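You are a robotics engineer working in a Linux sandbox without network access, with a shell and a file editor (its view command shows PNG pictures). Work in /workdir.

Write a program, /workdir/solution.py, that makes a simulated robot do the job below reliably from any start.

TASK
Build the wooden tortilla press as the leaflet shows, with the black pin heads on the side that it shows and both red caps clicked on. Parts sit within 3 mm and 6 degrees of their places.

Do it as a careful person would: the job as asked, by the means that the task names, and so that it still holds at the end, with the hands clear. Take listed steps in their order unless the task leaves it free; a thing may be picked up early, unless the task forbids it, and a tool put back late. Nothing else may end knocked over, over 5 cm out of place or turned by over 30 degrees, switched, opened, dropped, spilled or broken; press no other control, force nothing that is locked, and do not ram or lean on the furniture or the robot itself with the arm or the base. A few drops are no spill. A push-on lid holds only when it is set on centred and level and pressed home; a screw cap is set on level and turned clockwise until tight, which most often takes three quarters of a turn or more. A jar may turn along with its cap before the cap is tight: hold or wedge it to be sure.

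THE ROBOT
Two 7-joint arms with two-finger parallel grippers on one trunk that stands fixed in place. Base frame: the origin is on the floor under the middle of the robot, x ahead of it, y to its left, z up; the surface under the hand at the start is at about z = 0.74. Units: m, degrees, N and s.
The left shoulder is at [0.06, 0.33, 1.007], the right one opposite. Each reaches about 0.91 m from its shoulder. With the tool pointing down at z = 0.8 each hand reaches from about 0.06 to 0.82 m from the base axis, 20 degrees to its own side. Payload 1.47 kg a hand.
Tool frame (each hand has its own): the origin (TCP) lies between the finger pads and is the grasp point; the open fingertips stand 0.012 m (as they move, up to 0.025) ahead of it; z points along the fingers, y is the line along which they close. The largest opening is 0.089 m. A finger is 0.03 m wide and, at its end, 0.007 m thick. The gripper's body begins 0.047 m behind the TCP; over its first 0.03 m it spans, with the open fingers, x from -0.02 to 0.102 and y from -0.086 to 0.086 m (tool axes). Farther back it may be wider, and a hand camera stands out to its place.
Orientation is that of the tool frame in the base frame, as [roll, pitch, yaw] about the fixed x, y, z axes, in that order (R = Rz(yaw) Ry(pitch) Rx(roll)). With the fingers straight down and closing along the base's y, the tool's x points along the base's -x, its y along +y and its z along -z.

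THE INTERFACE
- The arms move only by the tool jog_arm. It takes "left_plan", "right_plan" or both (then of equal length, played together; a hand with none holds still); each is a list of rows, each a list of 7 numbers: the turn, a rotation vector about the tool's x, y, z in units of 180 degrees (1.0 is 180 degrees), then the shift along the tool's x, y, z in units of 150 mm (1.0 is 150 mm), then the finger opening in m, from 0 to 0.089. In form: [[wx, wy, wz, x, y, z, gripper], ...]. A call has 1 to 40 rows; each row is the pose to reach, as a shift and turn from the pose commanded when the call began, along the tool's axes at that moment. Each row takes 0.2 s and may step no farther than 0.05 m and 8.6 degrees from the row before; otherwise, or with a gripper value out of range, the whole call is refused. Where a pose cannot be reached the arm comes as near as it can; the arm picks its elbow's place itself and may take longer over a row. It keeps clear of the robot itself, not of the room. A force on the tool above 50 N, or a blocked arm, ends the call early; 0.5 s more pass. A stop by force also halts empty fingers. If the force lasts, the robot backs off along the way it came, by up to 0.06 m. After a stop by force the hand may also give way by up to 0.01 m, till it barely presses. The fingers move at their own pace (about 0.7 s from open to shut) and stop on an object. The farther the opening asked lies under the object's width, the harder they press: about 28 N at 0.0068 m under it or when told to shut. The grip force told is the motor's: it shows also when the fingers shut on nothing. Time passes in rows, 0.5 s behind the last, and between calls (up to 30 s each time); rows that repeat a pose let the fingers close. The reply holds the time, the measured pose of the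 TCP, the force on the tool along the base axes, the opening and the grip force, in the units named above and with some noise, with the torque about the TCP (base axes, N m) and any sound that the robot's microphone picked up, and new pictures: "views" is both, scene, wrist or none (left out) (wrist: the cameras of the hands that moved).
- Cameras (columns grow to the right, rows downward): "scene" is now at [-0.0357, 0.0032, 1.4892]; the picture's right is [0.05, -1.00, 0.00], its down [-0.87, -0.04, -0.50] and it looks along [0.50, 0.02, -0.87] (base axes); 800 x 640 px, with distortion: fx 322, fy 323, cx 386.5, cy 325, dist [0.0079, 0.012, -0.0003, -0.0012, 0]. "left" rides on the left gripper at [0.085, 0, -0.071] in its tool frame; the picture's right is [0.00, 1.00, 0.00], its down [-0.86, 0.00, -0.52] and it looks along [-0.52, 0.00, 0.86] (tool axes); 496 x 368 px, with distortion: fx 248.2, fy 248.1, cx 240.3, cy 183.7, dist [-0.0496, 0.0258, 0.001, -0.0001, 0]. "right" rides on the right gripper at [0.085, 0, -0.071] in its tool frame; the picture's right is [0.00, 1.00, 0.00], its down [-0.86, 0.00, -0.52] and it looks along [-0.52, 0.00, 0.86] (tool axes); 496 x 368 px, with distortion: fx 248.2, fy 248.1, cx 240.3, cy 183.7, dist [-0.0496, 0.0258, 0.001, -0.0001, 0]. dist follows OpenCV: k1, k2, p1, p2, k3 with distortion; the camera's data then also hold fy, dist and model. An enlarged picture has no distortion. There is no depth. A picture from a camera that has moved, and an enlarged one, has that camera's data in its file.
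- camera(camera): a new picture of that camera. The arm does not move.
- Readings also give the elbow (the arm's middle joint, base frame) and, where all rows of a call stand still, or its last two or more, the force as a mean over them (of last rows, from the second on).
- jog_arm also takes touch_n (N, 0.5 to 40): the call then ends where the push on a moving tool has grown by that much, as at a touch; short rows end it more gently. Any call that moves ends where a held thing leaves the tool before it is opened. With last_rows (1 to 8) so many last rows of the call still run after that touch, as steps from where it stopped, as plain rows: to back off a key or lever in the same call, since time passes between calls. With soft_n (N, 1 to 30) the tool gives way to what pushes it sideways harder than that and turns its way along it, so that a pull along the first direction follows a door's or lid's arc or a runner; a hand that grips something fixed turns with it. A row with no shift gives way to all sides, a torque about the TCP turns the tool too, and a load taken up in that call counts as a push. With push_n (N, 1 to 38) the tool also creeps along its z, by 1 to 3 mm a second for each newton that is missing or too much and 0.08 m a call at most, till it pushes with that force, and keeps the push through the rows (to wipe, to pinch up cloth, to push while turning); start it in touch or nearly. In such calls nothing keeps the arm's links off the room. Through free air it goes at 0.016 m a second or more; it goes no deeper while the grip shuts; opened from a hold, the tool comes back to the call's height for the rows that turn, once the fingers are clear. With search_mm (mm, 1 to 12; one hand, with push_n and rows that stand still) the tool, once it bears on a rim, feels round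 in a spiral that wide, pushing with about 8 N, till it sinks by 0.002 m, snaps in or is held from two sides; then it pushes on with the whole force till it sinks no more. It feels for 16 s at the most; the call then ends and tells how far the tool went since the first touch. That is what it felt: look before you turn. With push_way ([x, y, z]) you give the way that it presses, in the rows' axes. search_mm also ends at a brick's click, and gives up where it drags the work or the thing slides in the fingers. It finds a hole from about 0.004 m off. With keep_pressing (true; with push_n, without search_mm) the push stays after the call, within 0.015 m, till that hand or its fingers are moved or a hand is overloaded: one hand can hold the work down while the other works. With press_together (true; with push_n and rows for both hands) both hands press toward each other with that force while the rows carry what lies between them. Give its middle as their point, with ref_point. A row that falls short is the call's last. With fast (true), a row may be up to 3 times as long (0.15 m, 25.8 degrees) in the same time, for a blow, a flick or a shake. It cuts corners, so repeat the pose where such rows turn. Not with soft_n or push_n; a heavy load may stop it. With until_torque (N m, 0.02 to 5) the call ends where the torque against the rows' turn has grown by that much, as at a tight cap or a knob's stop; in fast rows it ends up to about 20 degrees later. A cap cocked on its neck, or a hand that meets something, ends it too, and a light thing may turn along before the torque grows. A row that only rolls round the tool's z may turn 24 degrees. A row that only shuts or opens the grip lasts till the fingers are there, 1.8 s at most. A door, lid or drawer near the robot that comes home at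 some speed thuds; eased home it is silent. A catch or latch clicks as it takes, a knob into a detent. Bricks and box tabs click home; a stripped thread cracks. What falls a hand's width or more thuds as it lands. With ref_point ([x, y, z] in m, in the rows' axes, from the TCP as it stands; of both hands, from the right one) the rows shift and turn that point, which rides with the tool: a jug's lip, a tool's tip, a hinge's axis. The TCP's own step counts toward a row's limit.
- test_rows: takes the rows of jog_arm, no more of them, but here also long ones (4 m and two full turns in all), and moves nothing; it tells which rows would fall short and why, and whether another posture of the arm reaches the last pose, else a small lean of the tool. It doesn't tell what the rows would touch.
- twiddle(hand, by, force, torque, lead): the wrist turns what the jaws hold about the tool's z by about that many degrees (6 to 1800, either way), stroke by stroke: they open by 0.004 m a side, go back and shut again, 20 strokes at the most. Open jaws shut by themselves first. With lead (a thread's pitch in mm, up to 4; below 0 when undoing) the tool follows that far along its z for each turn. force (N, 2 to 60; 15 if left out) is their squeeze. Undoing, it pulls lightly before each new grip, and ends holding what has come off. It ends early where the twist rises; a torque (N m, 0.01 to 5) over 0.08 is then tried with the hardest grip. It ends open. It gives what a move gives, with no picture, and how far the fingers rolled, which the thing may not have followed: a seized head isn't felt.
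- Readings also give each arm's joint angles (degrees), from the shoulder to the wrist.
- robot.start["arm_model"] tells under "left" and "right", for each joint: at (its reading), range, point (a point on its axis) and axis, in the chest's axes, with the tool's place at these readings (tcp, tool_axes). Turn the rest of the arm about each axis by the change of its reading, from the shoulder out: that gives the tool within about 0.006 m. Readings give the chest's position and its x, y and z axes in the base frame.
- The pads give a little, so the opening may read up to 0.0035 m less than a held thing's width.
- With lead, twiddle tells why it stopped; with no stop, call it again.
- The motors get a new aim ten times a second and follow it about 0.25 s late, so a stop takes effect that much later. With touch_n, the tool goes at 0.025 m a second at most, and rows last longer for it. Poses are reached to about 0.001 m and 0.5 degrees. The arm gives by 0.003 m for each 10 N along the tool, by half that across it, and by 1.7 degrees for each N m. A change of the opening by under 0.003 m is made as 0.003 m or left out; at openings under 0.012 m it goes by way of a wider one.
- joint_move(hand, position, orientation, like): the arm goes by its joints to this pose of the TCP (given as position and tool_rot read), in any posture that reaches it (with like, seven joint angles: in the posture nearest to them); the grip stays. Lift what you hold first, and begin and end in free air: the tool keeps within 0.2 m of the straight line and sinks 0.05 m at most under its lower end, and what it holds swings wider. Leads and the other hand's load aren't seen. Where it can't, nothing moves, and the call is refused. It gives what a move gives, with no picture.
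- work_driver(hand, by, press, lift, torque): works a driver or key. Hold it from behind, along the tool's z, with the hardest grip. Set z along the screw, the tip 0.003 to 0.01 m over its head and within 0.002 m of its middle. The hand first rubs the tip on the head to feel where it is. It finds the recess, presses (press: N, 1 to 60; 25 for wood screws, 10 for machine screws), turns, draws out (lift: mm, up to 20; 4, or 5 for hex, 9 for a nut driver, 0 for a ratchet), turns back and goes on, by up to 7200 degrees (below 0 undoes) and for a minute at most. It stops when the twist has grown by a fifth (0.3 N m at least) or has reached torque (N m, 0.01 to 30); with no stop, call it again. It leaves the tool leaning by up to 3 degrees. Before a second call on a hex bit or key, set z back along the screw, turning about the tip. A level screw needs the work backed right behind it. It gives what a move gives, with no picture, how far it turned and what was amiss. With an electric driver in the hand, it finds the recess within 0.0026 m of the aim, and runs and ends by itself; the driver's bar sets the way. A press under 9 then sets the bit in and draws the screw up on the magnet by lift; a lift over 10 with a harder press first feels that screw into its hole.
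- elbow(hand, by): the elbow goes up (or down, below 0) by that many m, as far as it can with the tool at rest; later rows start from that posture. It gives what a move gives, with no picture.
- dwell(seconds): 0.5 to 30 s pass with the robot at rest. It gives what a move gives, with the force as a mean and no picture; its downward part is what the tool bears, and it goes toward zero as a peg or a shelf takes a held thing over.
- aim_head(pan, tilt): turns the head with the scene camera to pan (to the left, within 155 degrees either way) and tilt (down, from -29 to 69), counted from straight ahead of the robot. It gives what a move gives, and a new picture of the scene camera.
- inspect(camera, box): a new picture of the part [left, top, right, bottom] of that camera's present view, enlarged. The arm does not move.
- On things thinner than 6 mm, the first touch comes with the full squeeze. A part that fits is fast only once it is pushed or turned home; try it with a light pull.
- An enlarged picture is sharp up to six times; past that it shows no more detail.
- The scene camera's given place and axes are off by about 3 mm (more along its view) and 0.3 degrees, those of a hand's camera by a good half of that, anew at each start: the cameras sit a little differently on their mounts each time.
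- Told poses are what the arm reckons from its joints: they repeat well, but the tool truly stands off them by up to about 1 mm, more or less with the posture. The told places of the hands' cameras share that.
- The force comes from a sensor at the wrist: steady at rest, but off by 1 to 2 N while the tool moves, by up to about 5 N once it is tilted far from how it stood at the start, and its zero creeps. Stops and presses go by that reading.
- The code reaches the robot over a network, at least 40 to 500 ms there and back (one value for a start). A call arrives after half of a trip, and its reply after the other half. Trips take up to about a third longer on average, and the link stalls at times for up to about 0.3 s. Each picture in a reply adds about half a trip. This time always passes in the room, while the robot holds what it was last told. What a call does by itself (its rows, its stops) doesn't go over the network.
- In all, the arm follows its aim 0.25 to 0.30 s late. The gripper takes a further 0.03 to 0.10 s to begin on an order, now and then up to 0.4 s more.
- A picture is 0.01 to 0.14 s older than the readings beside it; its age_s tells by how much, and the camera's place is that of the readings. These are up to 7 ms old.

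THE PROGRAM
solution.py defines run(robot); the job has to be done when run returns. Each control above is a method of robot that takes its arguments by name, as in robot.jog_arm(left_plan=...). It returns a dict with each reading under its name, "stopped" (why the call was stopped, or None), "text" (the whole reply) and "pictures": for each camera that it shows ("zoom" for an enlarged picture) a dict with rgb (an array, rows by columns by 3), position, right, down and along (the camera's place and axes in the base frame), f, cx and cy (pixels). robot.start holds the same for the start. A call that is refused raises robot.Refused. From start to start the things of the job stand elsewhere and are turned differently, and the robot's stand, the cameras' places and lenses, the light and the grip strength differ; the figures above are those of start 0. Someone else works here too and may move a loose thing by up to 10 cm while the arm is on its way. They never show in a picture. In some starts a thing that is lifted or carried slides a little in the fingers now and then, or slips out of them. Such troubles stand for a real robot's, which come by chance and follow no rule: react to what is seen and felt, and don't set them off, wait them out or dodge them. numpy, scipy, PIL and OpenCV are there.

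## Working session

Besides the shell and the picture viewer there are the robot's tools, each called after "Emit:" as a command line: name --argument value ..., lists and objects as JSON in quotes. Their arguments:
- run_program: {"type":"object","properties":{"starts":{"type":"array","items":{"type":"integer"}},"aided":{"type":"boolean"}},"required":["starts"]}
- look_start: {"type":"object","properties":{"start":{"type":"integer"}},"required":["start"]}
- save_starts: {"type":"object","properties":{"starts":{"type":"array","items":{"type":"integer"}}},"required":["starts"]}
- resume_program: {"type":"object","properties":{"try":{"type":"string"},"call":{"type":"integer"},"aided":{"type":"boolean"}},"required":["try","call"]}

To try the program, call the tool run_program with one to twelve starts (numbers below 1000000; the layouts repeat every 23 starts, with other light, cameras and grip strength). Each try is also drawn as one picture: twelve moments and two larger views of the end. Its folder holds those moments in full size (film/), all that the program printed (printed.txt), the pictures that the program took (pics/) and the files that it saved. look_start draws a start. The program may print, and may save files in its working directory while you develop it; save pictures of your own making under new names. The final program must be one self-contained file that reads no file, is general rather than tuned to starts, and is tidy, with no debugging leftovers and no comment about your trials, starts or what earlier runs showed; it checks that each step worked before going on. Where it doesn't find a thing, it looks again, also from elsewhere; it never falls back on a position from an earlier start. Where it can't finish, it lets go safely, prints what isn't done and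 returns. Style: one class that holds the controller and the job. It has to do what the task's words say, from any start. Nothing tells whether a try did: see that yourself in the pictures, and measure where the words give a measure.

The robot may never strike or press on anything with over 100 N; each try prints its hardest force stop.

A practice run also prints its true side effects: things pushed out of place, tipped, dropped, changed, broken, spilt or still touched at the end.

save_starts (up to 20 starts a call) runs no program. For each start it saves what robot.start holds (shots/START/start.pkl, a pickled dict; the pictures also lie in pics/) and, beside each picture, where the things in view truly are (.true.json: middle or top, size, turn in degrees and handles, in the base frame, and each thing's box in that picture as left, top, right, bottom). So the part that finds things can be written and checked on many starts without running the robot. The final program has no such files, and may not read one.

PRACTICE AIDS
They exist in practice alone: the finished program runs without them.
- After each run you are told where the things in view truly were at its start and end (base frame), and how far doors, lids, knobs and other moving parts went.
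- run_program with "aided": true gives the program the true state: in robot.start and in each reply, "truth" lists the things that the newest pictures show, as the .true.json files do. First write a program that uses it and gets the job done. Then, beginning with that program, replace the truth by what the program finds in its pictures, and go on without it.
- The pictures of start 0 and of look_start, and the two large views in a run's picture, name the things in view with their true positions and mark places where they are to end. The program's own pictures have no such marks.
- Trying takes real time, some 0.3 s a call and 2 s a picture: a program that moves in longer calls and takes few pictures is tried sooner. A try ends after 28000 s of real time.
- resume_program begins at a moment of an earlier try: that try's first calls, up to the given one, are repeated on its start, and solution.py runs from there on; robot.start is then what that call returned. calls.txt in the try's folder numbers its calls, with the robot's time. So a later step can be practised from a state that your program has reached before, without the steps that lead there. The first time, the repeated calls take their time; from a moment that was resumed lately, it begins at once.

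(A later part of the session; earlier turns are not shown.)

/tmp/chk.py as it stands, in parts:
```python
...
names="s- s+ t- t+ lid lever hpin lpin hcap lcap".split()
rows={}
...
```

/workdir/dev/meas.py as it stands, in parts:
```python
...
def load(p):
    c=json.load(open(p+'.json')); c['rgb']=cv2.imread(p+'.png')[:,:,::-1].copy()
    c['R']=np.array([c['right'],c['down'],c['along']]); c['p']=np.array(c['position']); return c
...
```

View /workdir/runs/050_start168/film.png

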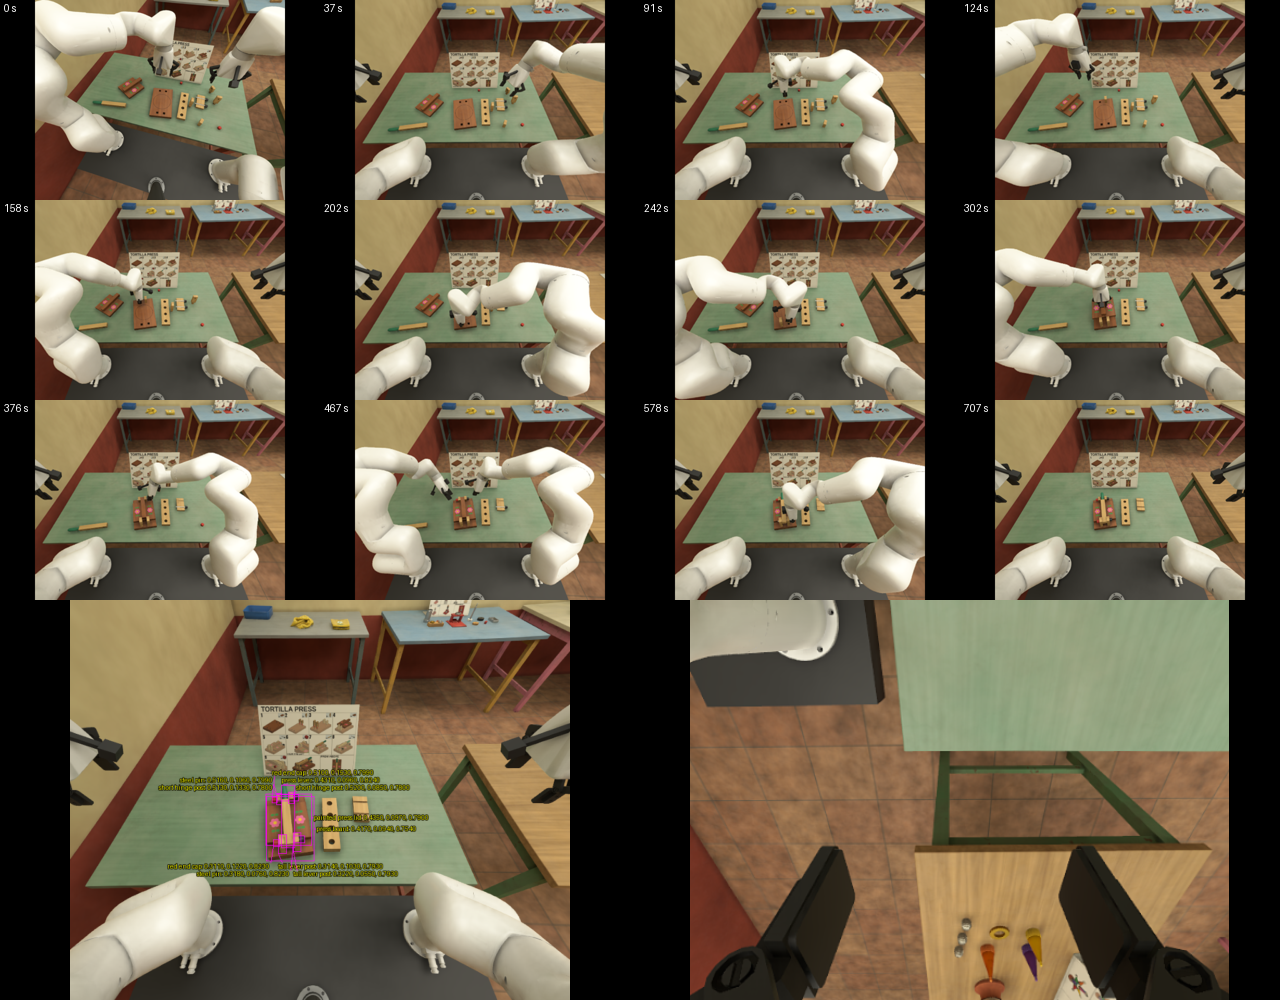

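```bash
cd /workdir; sed -n 1,60p solution.py; echo ...; grep -n '^class \|^def ' solution.py; tail -70 solution.py
```

```text
"""Builds the wooden tortilla press with both arms.

Every part is known by its shape. The cameras find the parts by fitting these shapes to the
pictures, an arm model picks grips and paths that touch nothing else, and each joint is aimed
by measuring the held part and its seat in the same picture. Lengths are in m unless marked.
"""
import itertools
from types import SimpleNamespace as Record

import cv2
import numpy as np
from scipy.sparse.csgraph import dijkstra
from scipy.spatial.transform import Rotation

MM = 1e-3
TABLE = 0.74
HANDS = ("left", "right")
X, Y, Z = np.eye(3)
GREEN, PALE, BROWN, RED, DARK, GREY, TEAL, PAPER = range(8)


# ---------------------------------------------------------------- poses

def shift(x=0.0, y=0.0, z=0.0):
    pose = np.eye(4)
    pose[:3, 3] = x, y, z
    return pose


def turn(axis, degrees):
    pose = np.eye(4)
    pose[:3, :3] = Rotation.from_rotvec(unit(axis) * np.radians(degrees)).as_matrix()
    return pose


def frame(origin, y, z):
    """The pose (or poses) with this origin and these y and z axes."""
    columns = np.stack(np.broadcast_arrays(np.cross(y, z), y, z, origin), -1)
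    pose = np.tile(np.eye(4), columns.shape[:-2] + (1, 1))
    pose[..., :3, :] = columns
    return pose


def nudge(step):
    """The pose for a shift step[:3] and a rotation vector step[3:]."""
    pose = shift(*step[:3])
    pose[:3, :3] = Rotation.from_rotvec(step[3:]).as_matrix()
    return pose


def between(a, b):
    """The shift and rotation vector that lead from pose a to pose b, in a's axes."""
    delta = inverse(a) @ b
    return np.concatenate([delta[:3, 3], Rotation.from_matrix(delta[:3, :3]).as_rotvec()])


def turned(thing, axis, degrees):
    """A copy of a thing, turned about its middle."""
    middle = shift(*carry(thing.pose, thing.shape.middle[None])[0])
    pose = middle @ turn(axis, degrees) @ inverse(middle) @ thing.pose
...
24:def shift(x=0.0, y=0.0, z=0.0):
30:def turn(axis, degrees):
36:def frame(origin, y, z):
44:def nudge(step):
51:def between(a, b):
57:def turned(thing, axis, degrees):
64:def inverse(pose):
68:def carry(pose, points):
72:def length(v):
76:def unit(v):
80:def spread(low, high, step):
90:def edge_points(places, along, side_a, side_b, crease=True):
95:def block(xs, ys, zs, colour, pose=np.eye(4)):
116:def lathe(profile, colour, axis=Z, foot=(0, 0, 0)):
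150:def paintwork(xs, ys, z, colour):
157:def round_mark(middle, normal, radius):
164:def groove(height, radius):
170:def square_mark(middle, half):
176:def shape(pieces, marks=()):
191:def bore(x, z, half_width):
195:def post(height, bore_height):
229:def hand_boxes(opening):
249:def solids(things):
257:def box_set(ranges):
262:def box_gaps(poses_a, halves_a, poses_b, halves_b):
273:def clearance(poses, halves, fixed_poses, fixed_halves, cap=0.03):
285:def ray_entries(eye, points, poses, halves):
297:def project(view, points):
304:def rays(view, pixels):
312:def grip_set(closing, width, patch, down, angles, bounds, cost=0.0):
338:def post_grips(height):
400:def on_its_side(part):
404:def push_set(end, way):
412:def shove_set():
440:def seat(kind, place, way, entry, stroke, touch, joint=None, guides=(), aside=0):
450:def leaflet_steps():
490:def tints(levels):
496:def burn(light):
502:def unburn(levels):
506:def colour_shares(levels, table):
523:def pixel_grid(view):
528:def on_plane(view, pixels, height):
535:def corners(poses, halves):
539:def paint(view, things, margin):
561:def colour_match(views, shape, poses, samples=60):
587:def edge_lines(view, thing, blockers, most=260):
621:def edge_profiles(lines, step):
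643:def freedom(members, pose, mm, degrees, risen=0.0):
650:def edge_cues(view, thing, others, freedoms, reach):
671:def rough_move(cues, done, reach, random):
692:def fine_move(cues, done, move):
705:def fit_edges(views, freedoms, others, random):
732:def lie(kind, *turns):
780:class PressBuilder:
2157:def run(robot):
            while not all(seat.part for seat in step):
                self.need(len(self.tried) < most, "several moves have come to nothing")
                move = self.plan(step)
                if not move:
                    if len(self.tried) == surveyed:
                        self.shove(step[0].kind)
                    return
                if self.take(move):
                    if move.seat:
                        self.insert(move)
                        self.check_seat(move.hand, move.seat)
                    else:
                        self.set_down(move.hand, move.put)
                if not (step[0].kind == "cap" and step[0].part):
                    self.need(self.park(move.hand), "the arm found no way back")
            if step[0].kind == "cap" and not step[0].clicked and step[0].pushes < 3:
                self.press_home(step[0])
            if any(self.exits.values()) or step[0].kind == "cap":
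                self.clear_hands()

    def undone(self):
        return [f"{seat.kind} of step {number}" for number, step in enumerate(self.steps, 1)
                for seat in step if not seat.part or seat.kind == "cap" and not seat.clicked]

    def give_up(self):
        """Lowers what the hands still hold till it rests, lets go and draws back."""
        for hand in HANDS:
            try:
                if self.load[hand]:
                    tool = self.tool(hand)
                    self.exits[hand] = [(Z, tool)]
                    self.jog(hand, shift(0, 0, TABLE - tool[2, 3]) @ tool, touch_n=4)
                    self.let_go(hand)
                self.withdraw(hand)
                self.park(hand)
            except self.troubles as trouble:
                print(f"The {hand} arm stays where it is: {trouble}.")

    def run(self):
        """Looks, builds and looks again, till the press is seen to be whole."""
        for hand in HANDS:
            self.exits[hand] = [(Z, shift(0, 0, 1.07))]
        progress = []
        for tries_left in range(ROUNDS, -1, -1):
            progress.append((len(self.tried), sum(seat.pushes for seat in self.seats)))
            if progress.count(progress[-1]) > 4:
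                break
            try:
                self.clear_hands()
                self.survey()
                for hand in HANDS:
                    if self.load[hand]:
                        self.put_aside(hand)
                        self.need(self.park(hand), "the arm found no way back")
                if not self.undone():
                    for seat in self.seats:
                        if seat.kind == "cap":
                            self.centre(seat)
                    print("The press is built.")
                    return
                if tries_left:
                    self.build()
            except self.troubles as trouble:
                print(f"Setback: {trouble}.")
        self.give_up()
        print("Not done:", ", ".join(self.undone()) or "the last check of the pins")


def run(robot):
    PressBuilder(robot).run()
```

```bash
cd /workdir; sed -n 186,228p solution.py; sed -n 436,488p solution.py; grep -n "def centre" -A32 solution.py
```

```text
        area=skin[:, 7], skin_of=np.array([i for i, p in enumerate(pieces) for _ in p.skin]),
        colours=np.array([int(p.skin[0, 6]) for p in pieces]),
        middle=np.average(skin[:, :3], 0, skin[:, 7]) * MM)


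def bore(x, z, half_width):
    return [round_mark(np.array([x, s * half_width, z]), s * Y, 4.7) for s in (-1, 1)]


def post(height, bore_height):
    return shape([block((-17, 17), (-9, 9), (24, height), PALE),
                  block((-7.5, 7.5), (-7.5, 7.5), (0, 24), PALE)], bore(0, bore_height, 9))


# The press's frame is the board's: x toward the hinge, the pin heads toward -y. Posts, lid and
# lever share these axes. A pin's z runs from under its head to its tip, a cap's into its mouth.
SHAPES = {
    "board": shape([block((-125, 125), (-80, 80), (0, 28), BROWN)],
                   [square_mark(np.array([x, y, 28]), 8.05)
                    for x in (-100, 100) for y in (-24.8, 24.8)]),
    "short post": post(72, 56),
    "tall post": post(98, 80),
    "lid": shape([block((-70, 114), (-15, 15), (20, 44), BROWN),
                  block((-78, 82), (-80, 80), (0, 20), BROWN),
                  paintwork((-19, 19), (28, 66), 20, RED),
                  paintwork((-19, 19), (-66, -28), 20, RED)], bore(100, 32, 15)),
    "lever": shape([block((-117, 70), (-15, 15), (0, 24), PALE),
                    lathe([(70, 9), (95, 11.5), (132, 11.5), (141, 8), (145, 3)], TEAL, X,
                          (0, 0, 12))], bore(-100, 12, 15)),
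    "pin": shape([lathe([(-18, 8), (-15, 11), (0, 11)], DARK),
                  lathe([(0, 4), (77.7, 4), (79, 2.7)], GREY)]),
    "cap": shape([lathe([(0, 11), (15, 11), (18, 8)], RED)],
                 [round_mark(0 * Z, -Z, 4.4)] * 2 + [groove(10.7, 11)]),
    "block": shape([block((-115, 115), (-30, 30), (0, 26), PALE)],
                   [round_mark(np.array([x, 0, 26]), Z, 11.2) for x in (-87, -29, 29, 87)]),
    "rest": shape([block((-60, 60), (-30, 30), (0, 17), PALE)]),
    "leaflet": shape([block((-2, 0), (-210, 210), (0, 304), PAPER, turn(Y, -30)),
                      block((-190, -2), (-210, 210), (0, 2), PAPER)]),
    "open fingers": shape([block((-14.2, 14.8), sorted((s * y0, s * y1)), zs, DARK) for s in (-1, 1)
                           for y0, y1, zs in ((44.4, 47.2, (-26, 10.4)), (47.2, 52.7, (-1, 11)))]),
}


              "lever": HALF_TURNS[:1], "pin": np.array([turn(Z, a) for a in range(0, 360, 8)]),
              "cap": np.array([turn(Z, a) for a in range(0, 360, 15)])}


def seat(kind, place, way, entry, stroke, touch, joint=None, guides=(), aside=0):
    """Where a part goes in the press and its way in. So far before its place it first meets
    something (entry) and is clear of everything (stroke). It is fed with up to touch newtons,
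    aside by so much in x, to the joint that it makes with its guides."""
    pose = frame(np.array(place) * MM, *((Y, Z) if way[2] else (X, Y)))
    return Record(kind=kind, pose=pose, way=way, entry=entry * MM, stroke=stroke * MM, touch=touch,
                  joint=np.array(joint or place) * MM, guides=guides, aside=aside * MM * X,
                  seen=pose, part=None, failed=False, clicked=False, pushes=0)


def leaflet_steps():
    """The seats in the order of the leaflet; those of one step may be filled in any order."""
    def pin_and_cap(x, z, guides):
        pin = seat("pin", (x, -33.8, z), Y, 79, 92, 3, (x, 0, z), guides)
        return [[pin], [seat("cap", (x, 33.8, z), -Y, 11.4, 30, 4, (x, 44, z), [pin])]]

    short, tall = ([seat(kind, (x, y, 4), -Z, 24, 40, 4) for y in (-24.8, 24.8)]
                   for kind, x in (("short post", 100), ("tall post", -100)))
    lid = seat("lid", (0, 0, 28), -Z, 48, 85, 4, (100, 0, 60), short, aside=-2)
    lever = seat("lever", (0, 0, 72), -Z, 30, 45, 4, (-100, 0, 84), tall)
    return [short, tall, [lid], *pin_and_cap(100, 60, short + [lid]),
            [lever], *pin_and_cap(-100, 84, tall + [lever])]


# Offsets across the way in at which a part is tried, one after the other.
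PROBES = np.array([(0, 0)] * 2 + [(r * np.cos(a), r * np.sin(a)) for r in (1.2, 2.4)
                                  for a in np.radians([90, 270, 0, 180, 45, 225, 135, 315])]) * MM


# ---------------------------------------------------------------- pictures

# For each colour: log(R/G) and log(B/G), how much these vary, and the highest log(G), all counted
# from the table's. Brighter light is bluer, by so much for each step in log(G).
TINTS = np.float32([(0, -0.01, 0.04, 0.045, 0.7), (0.33, -0.23, 0.045, 0.065, 1),
                    (0.53, -0.12, 0.06, 0.08, 0), (1, 0.14, 0.19, 0.1, -0.15),
                    (0.14, 0.19, 0.1, 0.1, -0.55), (0.21, 0.03, 0.05, 0.055, 1.2),
                    (-0.54, -0.04, 0.15, 0.1, 0)])
BLUER = 0.15

# What a pixel that looks like a colour (column) says for a thing of a colour (row) being there.
EVIDENCE = np.float32([(1, 0, 0, 0, 0, 0, 0),
                       (-1.3, 1, -0.7, -1, -0.5, 0.1, -1),
                       (-1.3, -0.5, 1, 0, -0.5, -0.2, 0),
                       (-1.3, -1, -0.3, 1, -0.5, -0.5, -1),
                       (-1, -1, -1, -1, 1, 0.3, -1),
                       (-1.3, -0.1, -0.1, 0, 0.5, 1, 0),
                       (-1, -1, -1, -1, 0, -0.5, 1),
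                       (-1.3, 0.5, 0.2, 0.3, 0.8, 1, 0.3)])

2049:    def centre(self, cap):
2050-        """Nudges a capped pin to the middle, as pressing the cap on can leave its posts leaning."""
2051-        ends, depths = {1: cap, -1: cap.guides[0]}, {1: -CAP_GAP, -1: 0.0}
2052-        miss, nudges = self.off_centre(cap), 0
2053-        while abs(miss) > 1.2 * MM:
2054-            self.need(nudges < 4, "the pin does not stay in the middle")
2055-            side = 1 if miss > 0 else -1
2056-            self.prop(ends[side], np.clip(depths[side], -2.5 * MM, 2.5 * MM))
2057-            self.clear_hands()
2058-            miss, nudges = self.off_centre(cap), nudges + 1
2059-            depths[side] += side * miss
2060-
2061-    def check_seat(self, hand, seat):
2062-        """Looks whether the part that was let go sits in its place, and the others in theirs."""
2063-        self.look_at_seat(hand, seat, 2, 1, doubtful=[seat])
2064-        part, pose = seat.part, self.board.pose @ seat.seen
2065-        self.need(part.shown < 20 or part.support > 0.3 and self.is_home(seat, pose),
2066-                  f"the {seat.kind} is not in its place")
2067-        self.need(not self.vacate(self.seats), "a part has left its place")
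2068-
2069-    # ------------------------------------------------------------ the job
2070-
2071-    def clear_hands(self):
2072-        for hand in HANDS:
2073-            if any(seat.part is self.load[hand] for seat in self.seated()):
2074-                self.let_go(hand)
2075-            self.withdraw(hand)
2076-        for hand in HANDS:
2077-            if self.load[hand] and self.load[hand].just_taken:
2078-                self.put_aside(hand)
2079-            if not self.load[hand]:
2080-                self.set_fingers(hand, 0.089)
2081-            self.need(self.park(hand), "the arm found no way back")
```

```bash
cd /workdir; python - <<'E'
import json,glob
f=sorted(glob.glob('shots/0/pics/*scene*.true.json'))[0]
d=json.load(open(f))
for t in (d if isinstance(d,list) else d.get('things',d)):
    print(t)
E
ls runs/050_start170 runs/050_start170/film
```

```text
{'name': 'press board', 'centre': [0.412, -0.004, 0.754], 'size': [0.16, 0.25, 0.028], 'yaw': -90.0, 'tilt': 0, 'foot_top_z': [0.74, 0.768], 'box': [362, 274, 427, 362]}
{'name': 'short hinge post', 'centre': [0.27, -0.145, 0.776], 'size': [0.018, 0.034, 0.072], 'yaw': 39.0, 'tilt': 0, 'foot_top_z': [0.74, 0.812], 'box': [445, 352, 464, 373]}
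{'name': 'short hinge post', 'centre': [0.228, 0.043, 0.776], 'size': [0.018, 0.034, 0.072], 'yaw': -175.0, 'tilt': 0, 'foot_top_z': [0.74, 0.812], 'box': [365, 368, 380, 385]}
{'name': 'tall lever post', 'centre': [0.268, -0.379, 0.789], 'size': [0.018, 0.034, 0.098], 'yaw': -52.0, 'tilt': 0, 'foot_top_z': [0.74, 0.838], 'box': [542, 351, 574, 378]}
{'name': 'tall lever post', 'centre': [0.472, -0.12, 0.789], 'size': [0.018, 0.034, 0.098], 'yaw': -87.0, 'tilt': 0, 'foot_top_z': [0.74, 0.838], 'box': [435, 274, 447, 303]}
{'name': 'painted press lid', 'centre': [0.467, 0.209, 0.762], 'size': [0.16, 0.192, 0.044], 'yaw': 91.0, 'tilt': 0, 'foot_top_z': [0.74, 0.784], 'box': [285, 263, 351, 324]}
{'name': 'press lever', 'centre': [0.437, 0.445, 0.752], 'size': [0.03, 0.262, 0.024], 'yaw': -43.0, 'tilt': 0, 'foot_top_z': [0.74, 0.764], 'box': [203, 272, 265, 337]}
{'name': 'steel pin', 'centre': [0.535, -0.278, 0.756], 'size': [0.022, 0.022, 0.097], 'yaw': -173.0, 'tilt': 90, 'foot_top_z': [0.743, 0.769], 'box': [477, 277, 512, 285]}
{'name': 'steel pin', 'centre': [0.594, -0.27, 0.756], 'size': [0.022, 0.022, 0.097], 'yaw': -173.0, 'tilt': 90, 'foot_top_z': [0.743, 0.768], 'box': [472, 260, 507, 268]}
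{'name': 'red end cap', 'centre': [0.404, -0.234, 0.749], 'size': [0.022, 0.022, 0.018], 'yaw': -39.0, 'tilt': 0, 'foot_top_z': [0.74, 0.758], 'box': [477, 318, 487, 327]}
{'name': 'red end cap', 'centre': [0.458, -0.336, 0.749], 'size': [0.022, 0.022, 0.018], 'yaw': 72.0, 'tilt': 0, 'foot_top_z': [0.74, 0.758], 'box': [512, 302, 523, 311]}
{'name': 'parts block', 'centre': [0.43, -0.17, 0.753], 'size': [0.06, 0.23, 0.026], 'yaw': -90.0, 'tilt': 0, 'foot_top_z': [0.74, 0.766], 'box': [445, 274, 474, 354]}
{'name': 'pin rest', 'centre': [0.564, -0.27, 0.748], 'size': [0.06, 0.12, 0.017], 'yaw': -83.0, 'tilt': 0, 'foot_top_z': [0.74, 0.757], 'box': [474, 257, 505, 294]}
{'name': 'leaflet', 'centre': [0.723, 0.018, 0.873], 'size': [0.42, 0.193, 0.265], 'yaw': -94.0, 'tilt': 0, 'foot_top_z': [0.74, 1.005], 'box': [314, 134, 479, 261]}
runs/050_start170:
calls.txt
film
film.png
pics
printed.txt
solution.py

runs/050_start170/film:
00_0s.png
01_37s.png
02_105s.png
03_136s.png
04_172s.png
05_273s.png
06_368s.png
07_507s.png
08_628s.png
09_777s.png
10_1062s.png
11_1156s.png
```

```bash
cd /workdir; cat >> /tmp/chk.py <<'E'
print("--- against the places that follow from the shapes")
N=np.array([(100,-24.8,26),(100,24.8,26),(-100,-24.8,39),(-100,24.8,39),(18,0,36),(14,0,70),(100,3.3,46),(-100,3.3,70),(100,-42.8,46),(-100,-42.8,70)],float)
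for s in sorted(rows):
    if s<160: continue
    L=rows[s]; e=np.linalg.norm(L-N,axis=1)
    # same, with the board's rounded pose refined by its four posts
    A,B=L[:4,:2],N[:4,:2]; a0=A.mean(0); H=(A-a0).T@B; t=np.arctan2(H[0,1]-H[1,0],H[0,0]+H[1,1])
    R=np.array([[np.cos(t),-np.sin(t)],[np.sin(t),np.cos(t)]]); K=np.c_[(L[:,:2]-a0)@R.T,L[:,2]]
    f=np.linalg.norm(K-N,axis=1)
    print(s,"board frame %.1f %s"%(e.max(),names[e.argmax()]),np.round(L-N,1)[e.argmax()],"| post frame %.1f %s"%(f.max(),names[f.argmax()]))
E
python /tmp/chk.py | sed -n '/---/,$p'
```

```text
--- against the places that follow from the shapes
160 board frame 1.9 lcap [ 1.  -1.2 -1. ] | post frame 1.9 lcap
161 board frame 2.4 hcap [ 0.  -2.2 -1. ] | post frame 2.2 hcap
162 board frame 2.3 hcap [-0.8 -1.9 -1. ] | post frame 2.0 hcap
163 board frame 2.9 lid [-2.9 -0.2  0. ] | post frame 2.1 hpin
164 board frame 1.7 hcap [-0.3 -1.4 -1. ] | post frame 2.1 hcap
165 board frame 1.8 hpin [ 0.4  1.5 -1. ] | post frame 2.0 lcap
166 board frame 2.1 hcap [ 0.8 -1.7 -1. ] | post frame 2.2 hcap
167 board frame 2.0 lever [ 2.   0.2 -0. ] | post frame 1.8 lever
168 board frame 2.9 hcap [ 0.3 -2.7 -1. ] | post frame 2.0 hcap
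169 board frame 2.0 lever [ 2.  0. -0.] | post frame 2.1 hcap
170 board frame 2.6 lever [-1.8 -1.9 -0. ] | post frame 2.1 lever
171 board frame 2.2 lcap [-0.2 -2.  -1. ] | post frame 2.0 lcap
```

View /workdir/runs/050_start170/film.png

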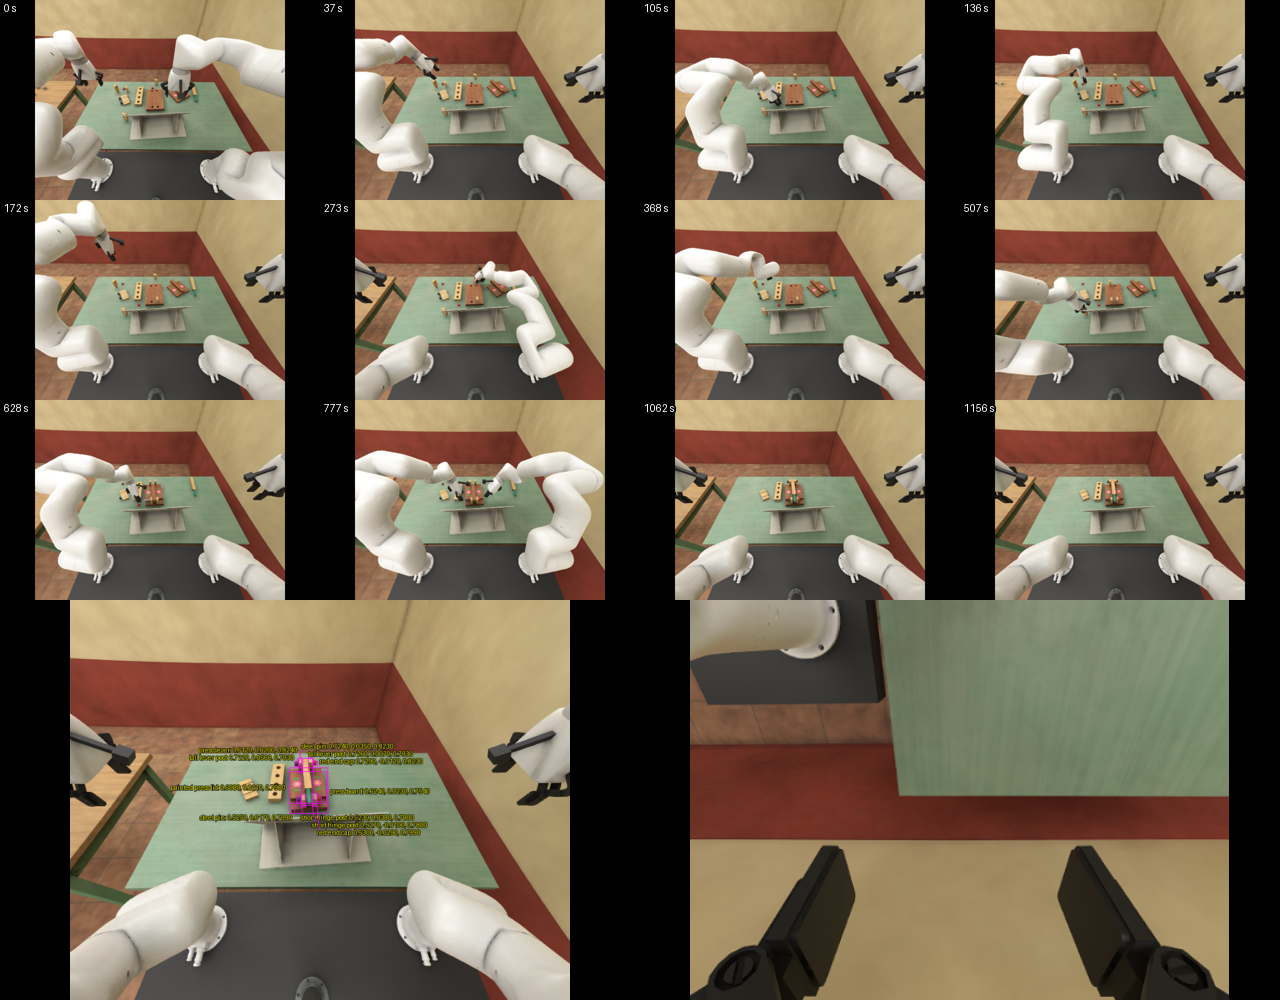

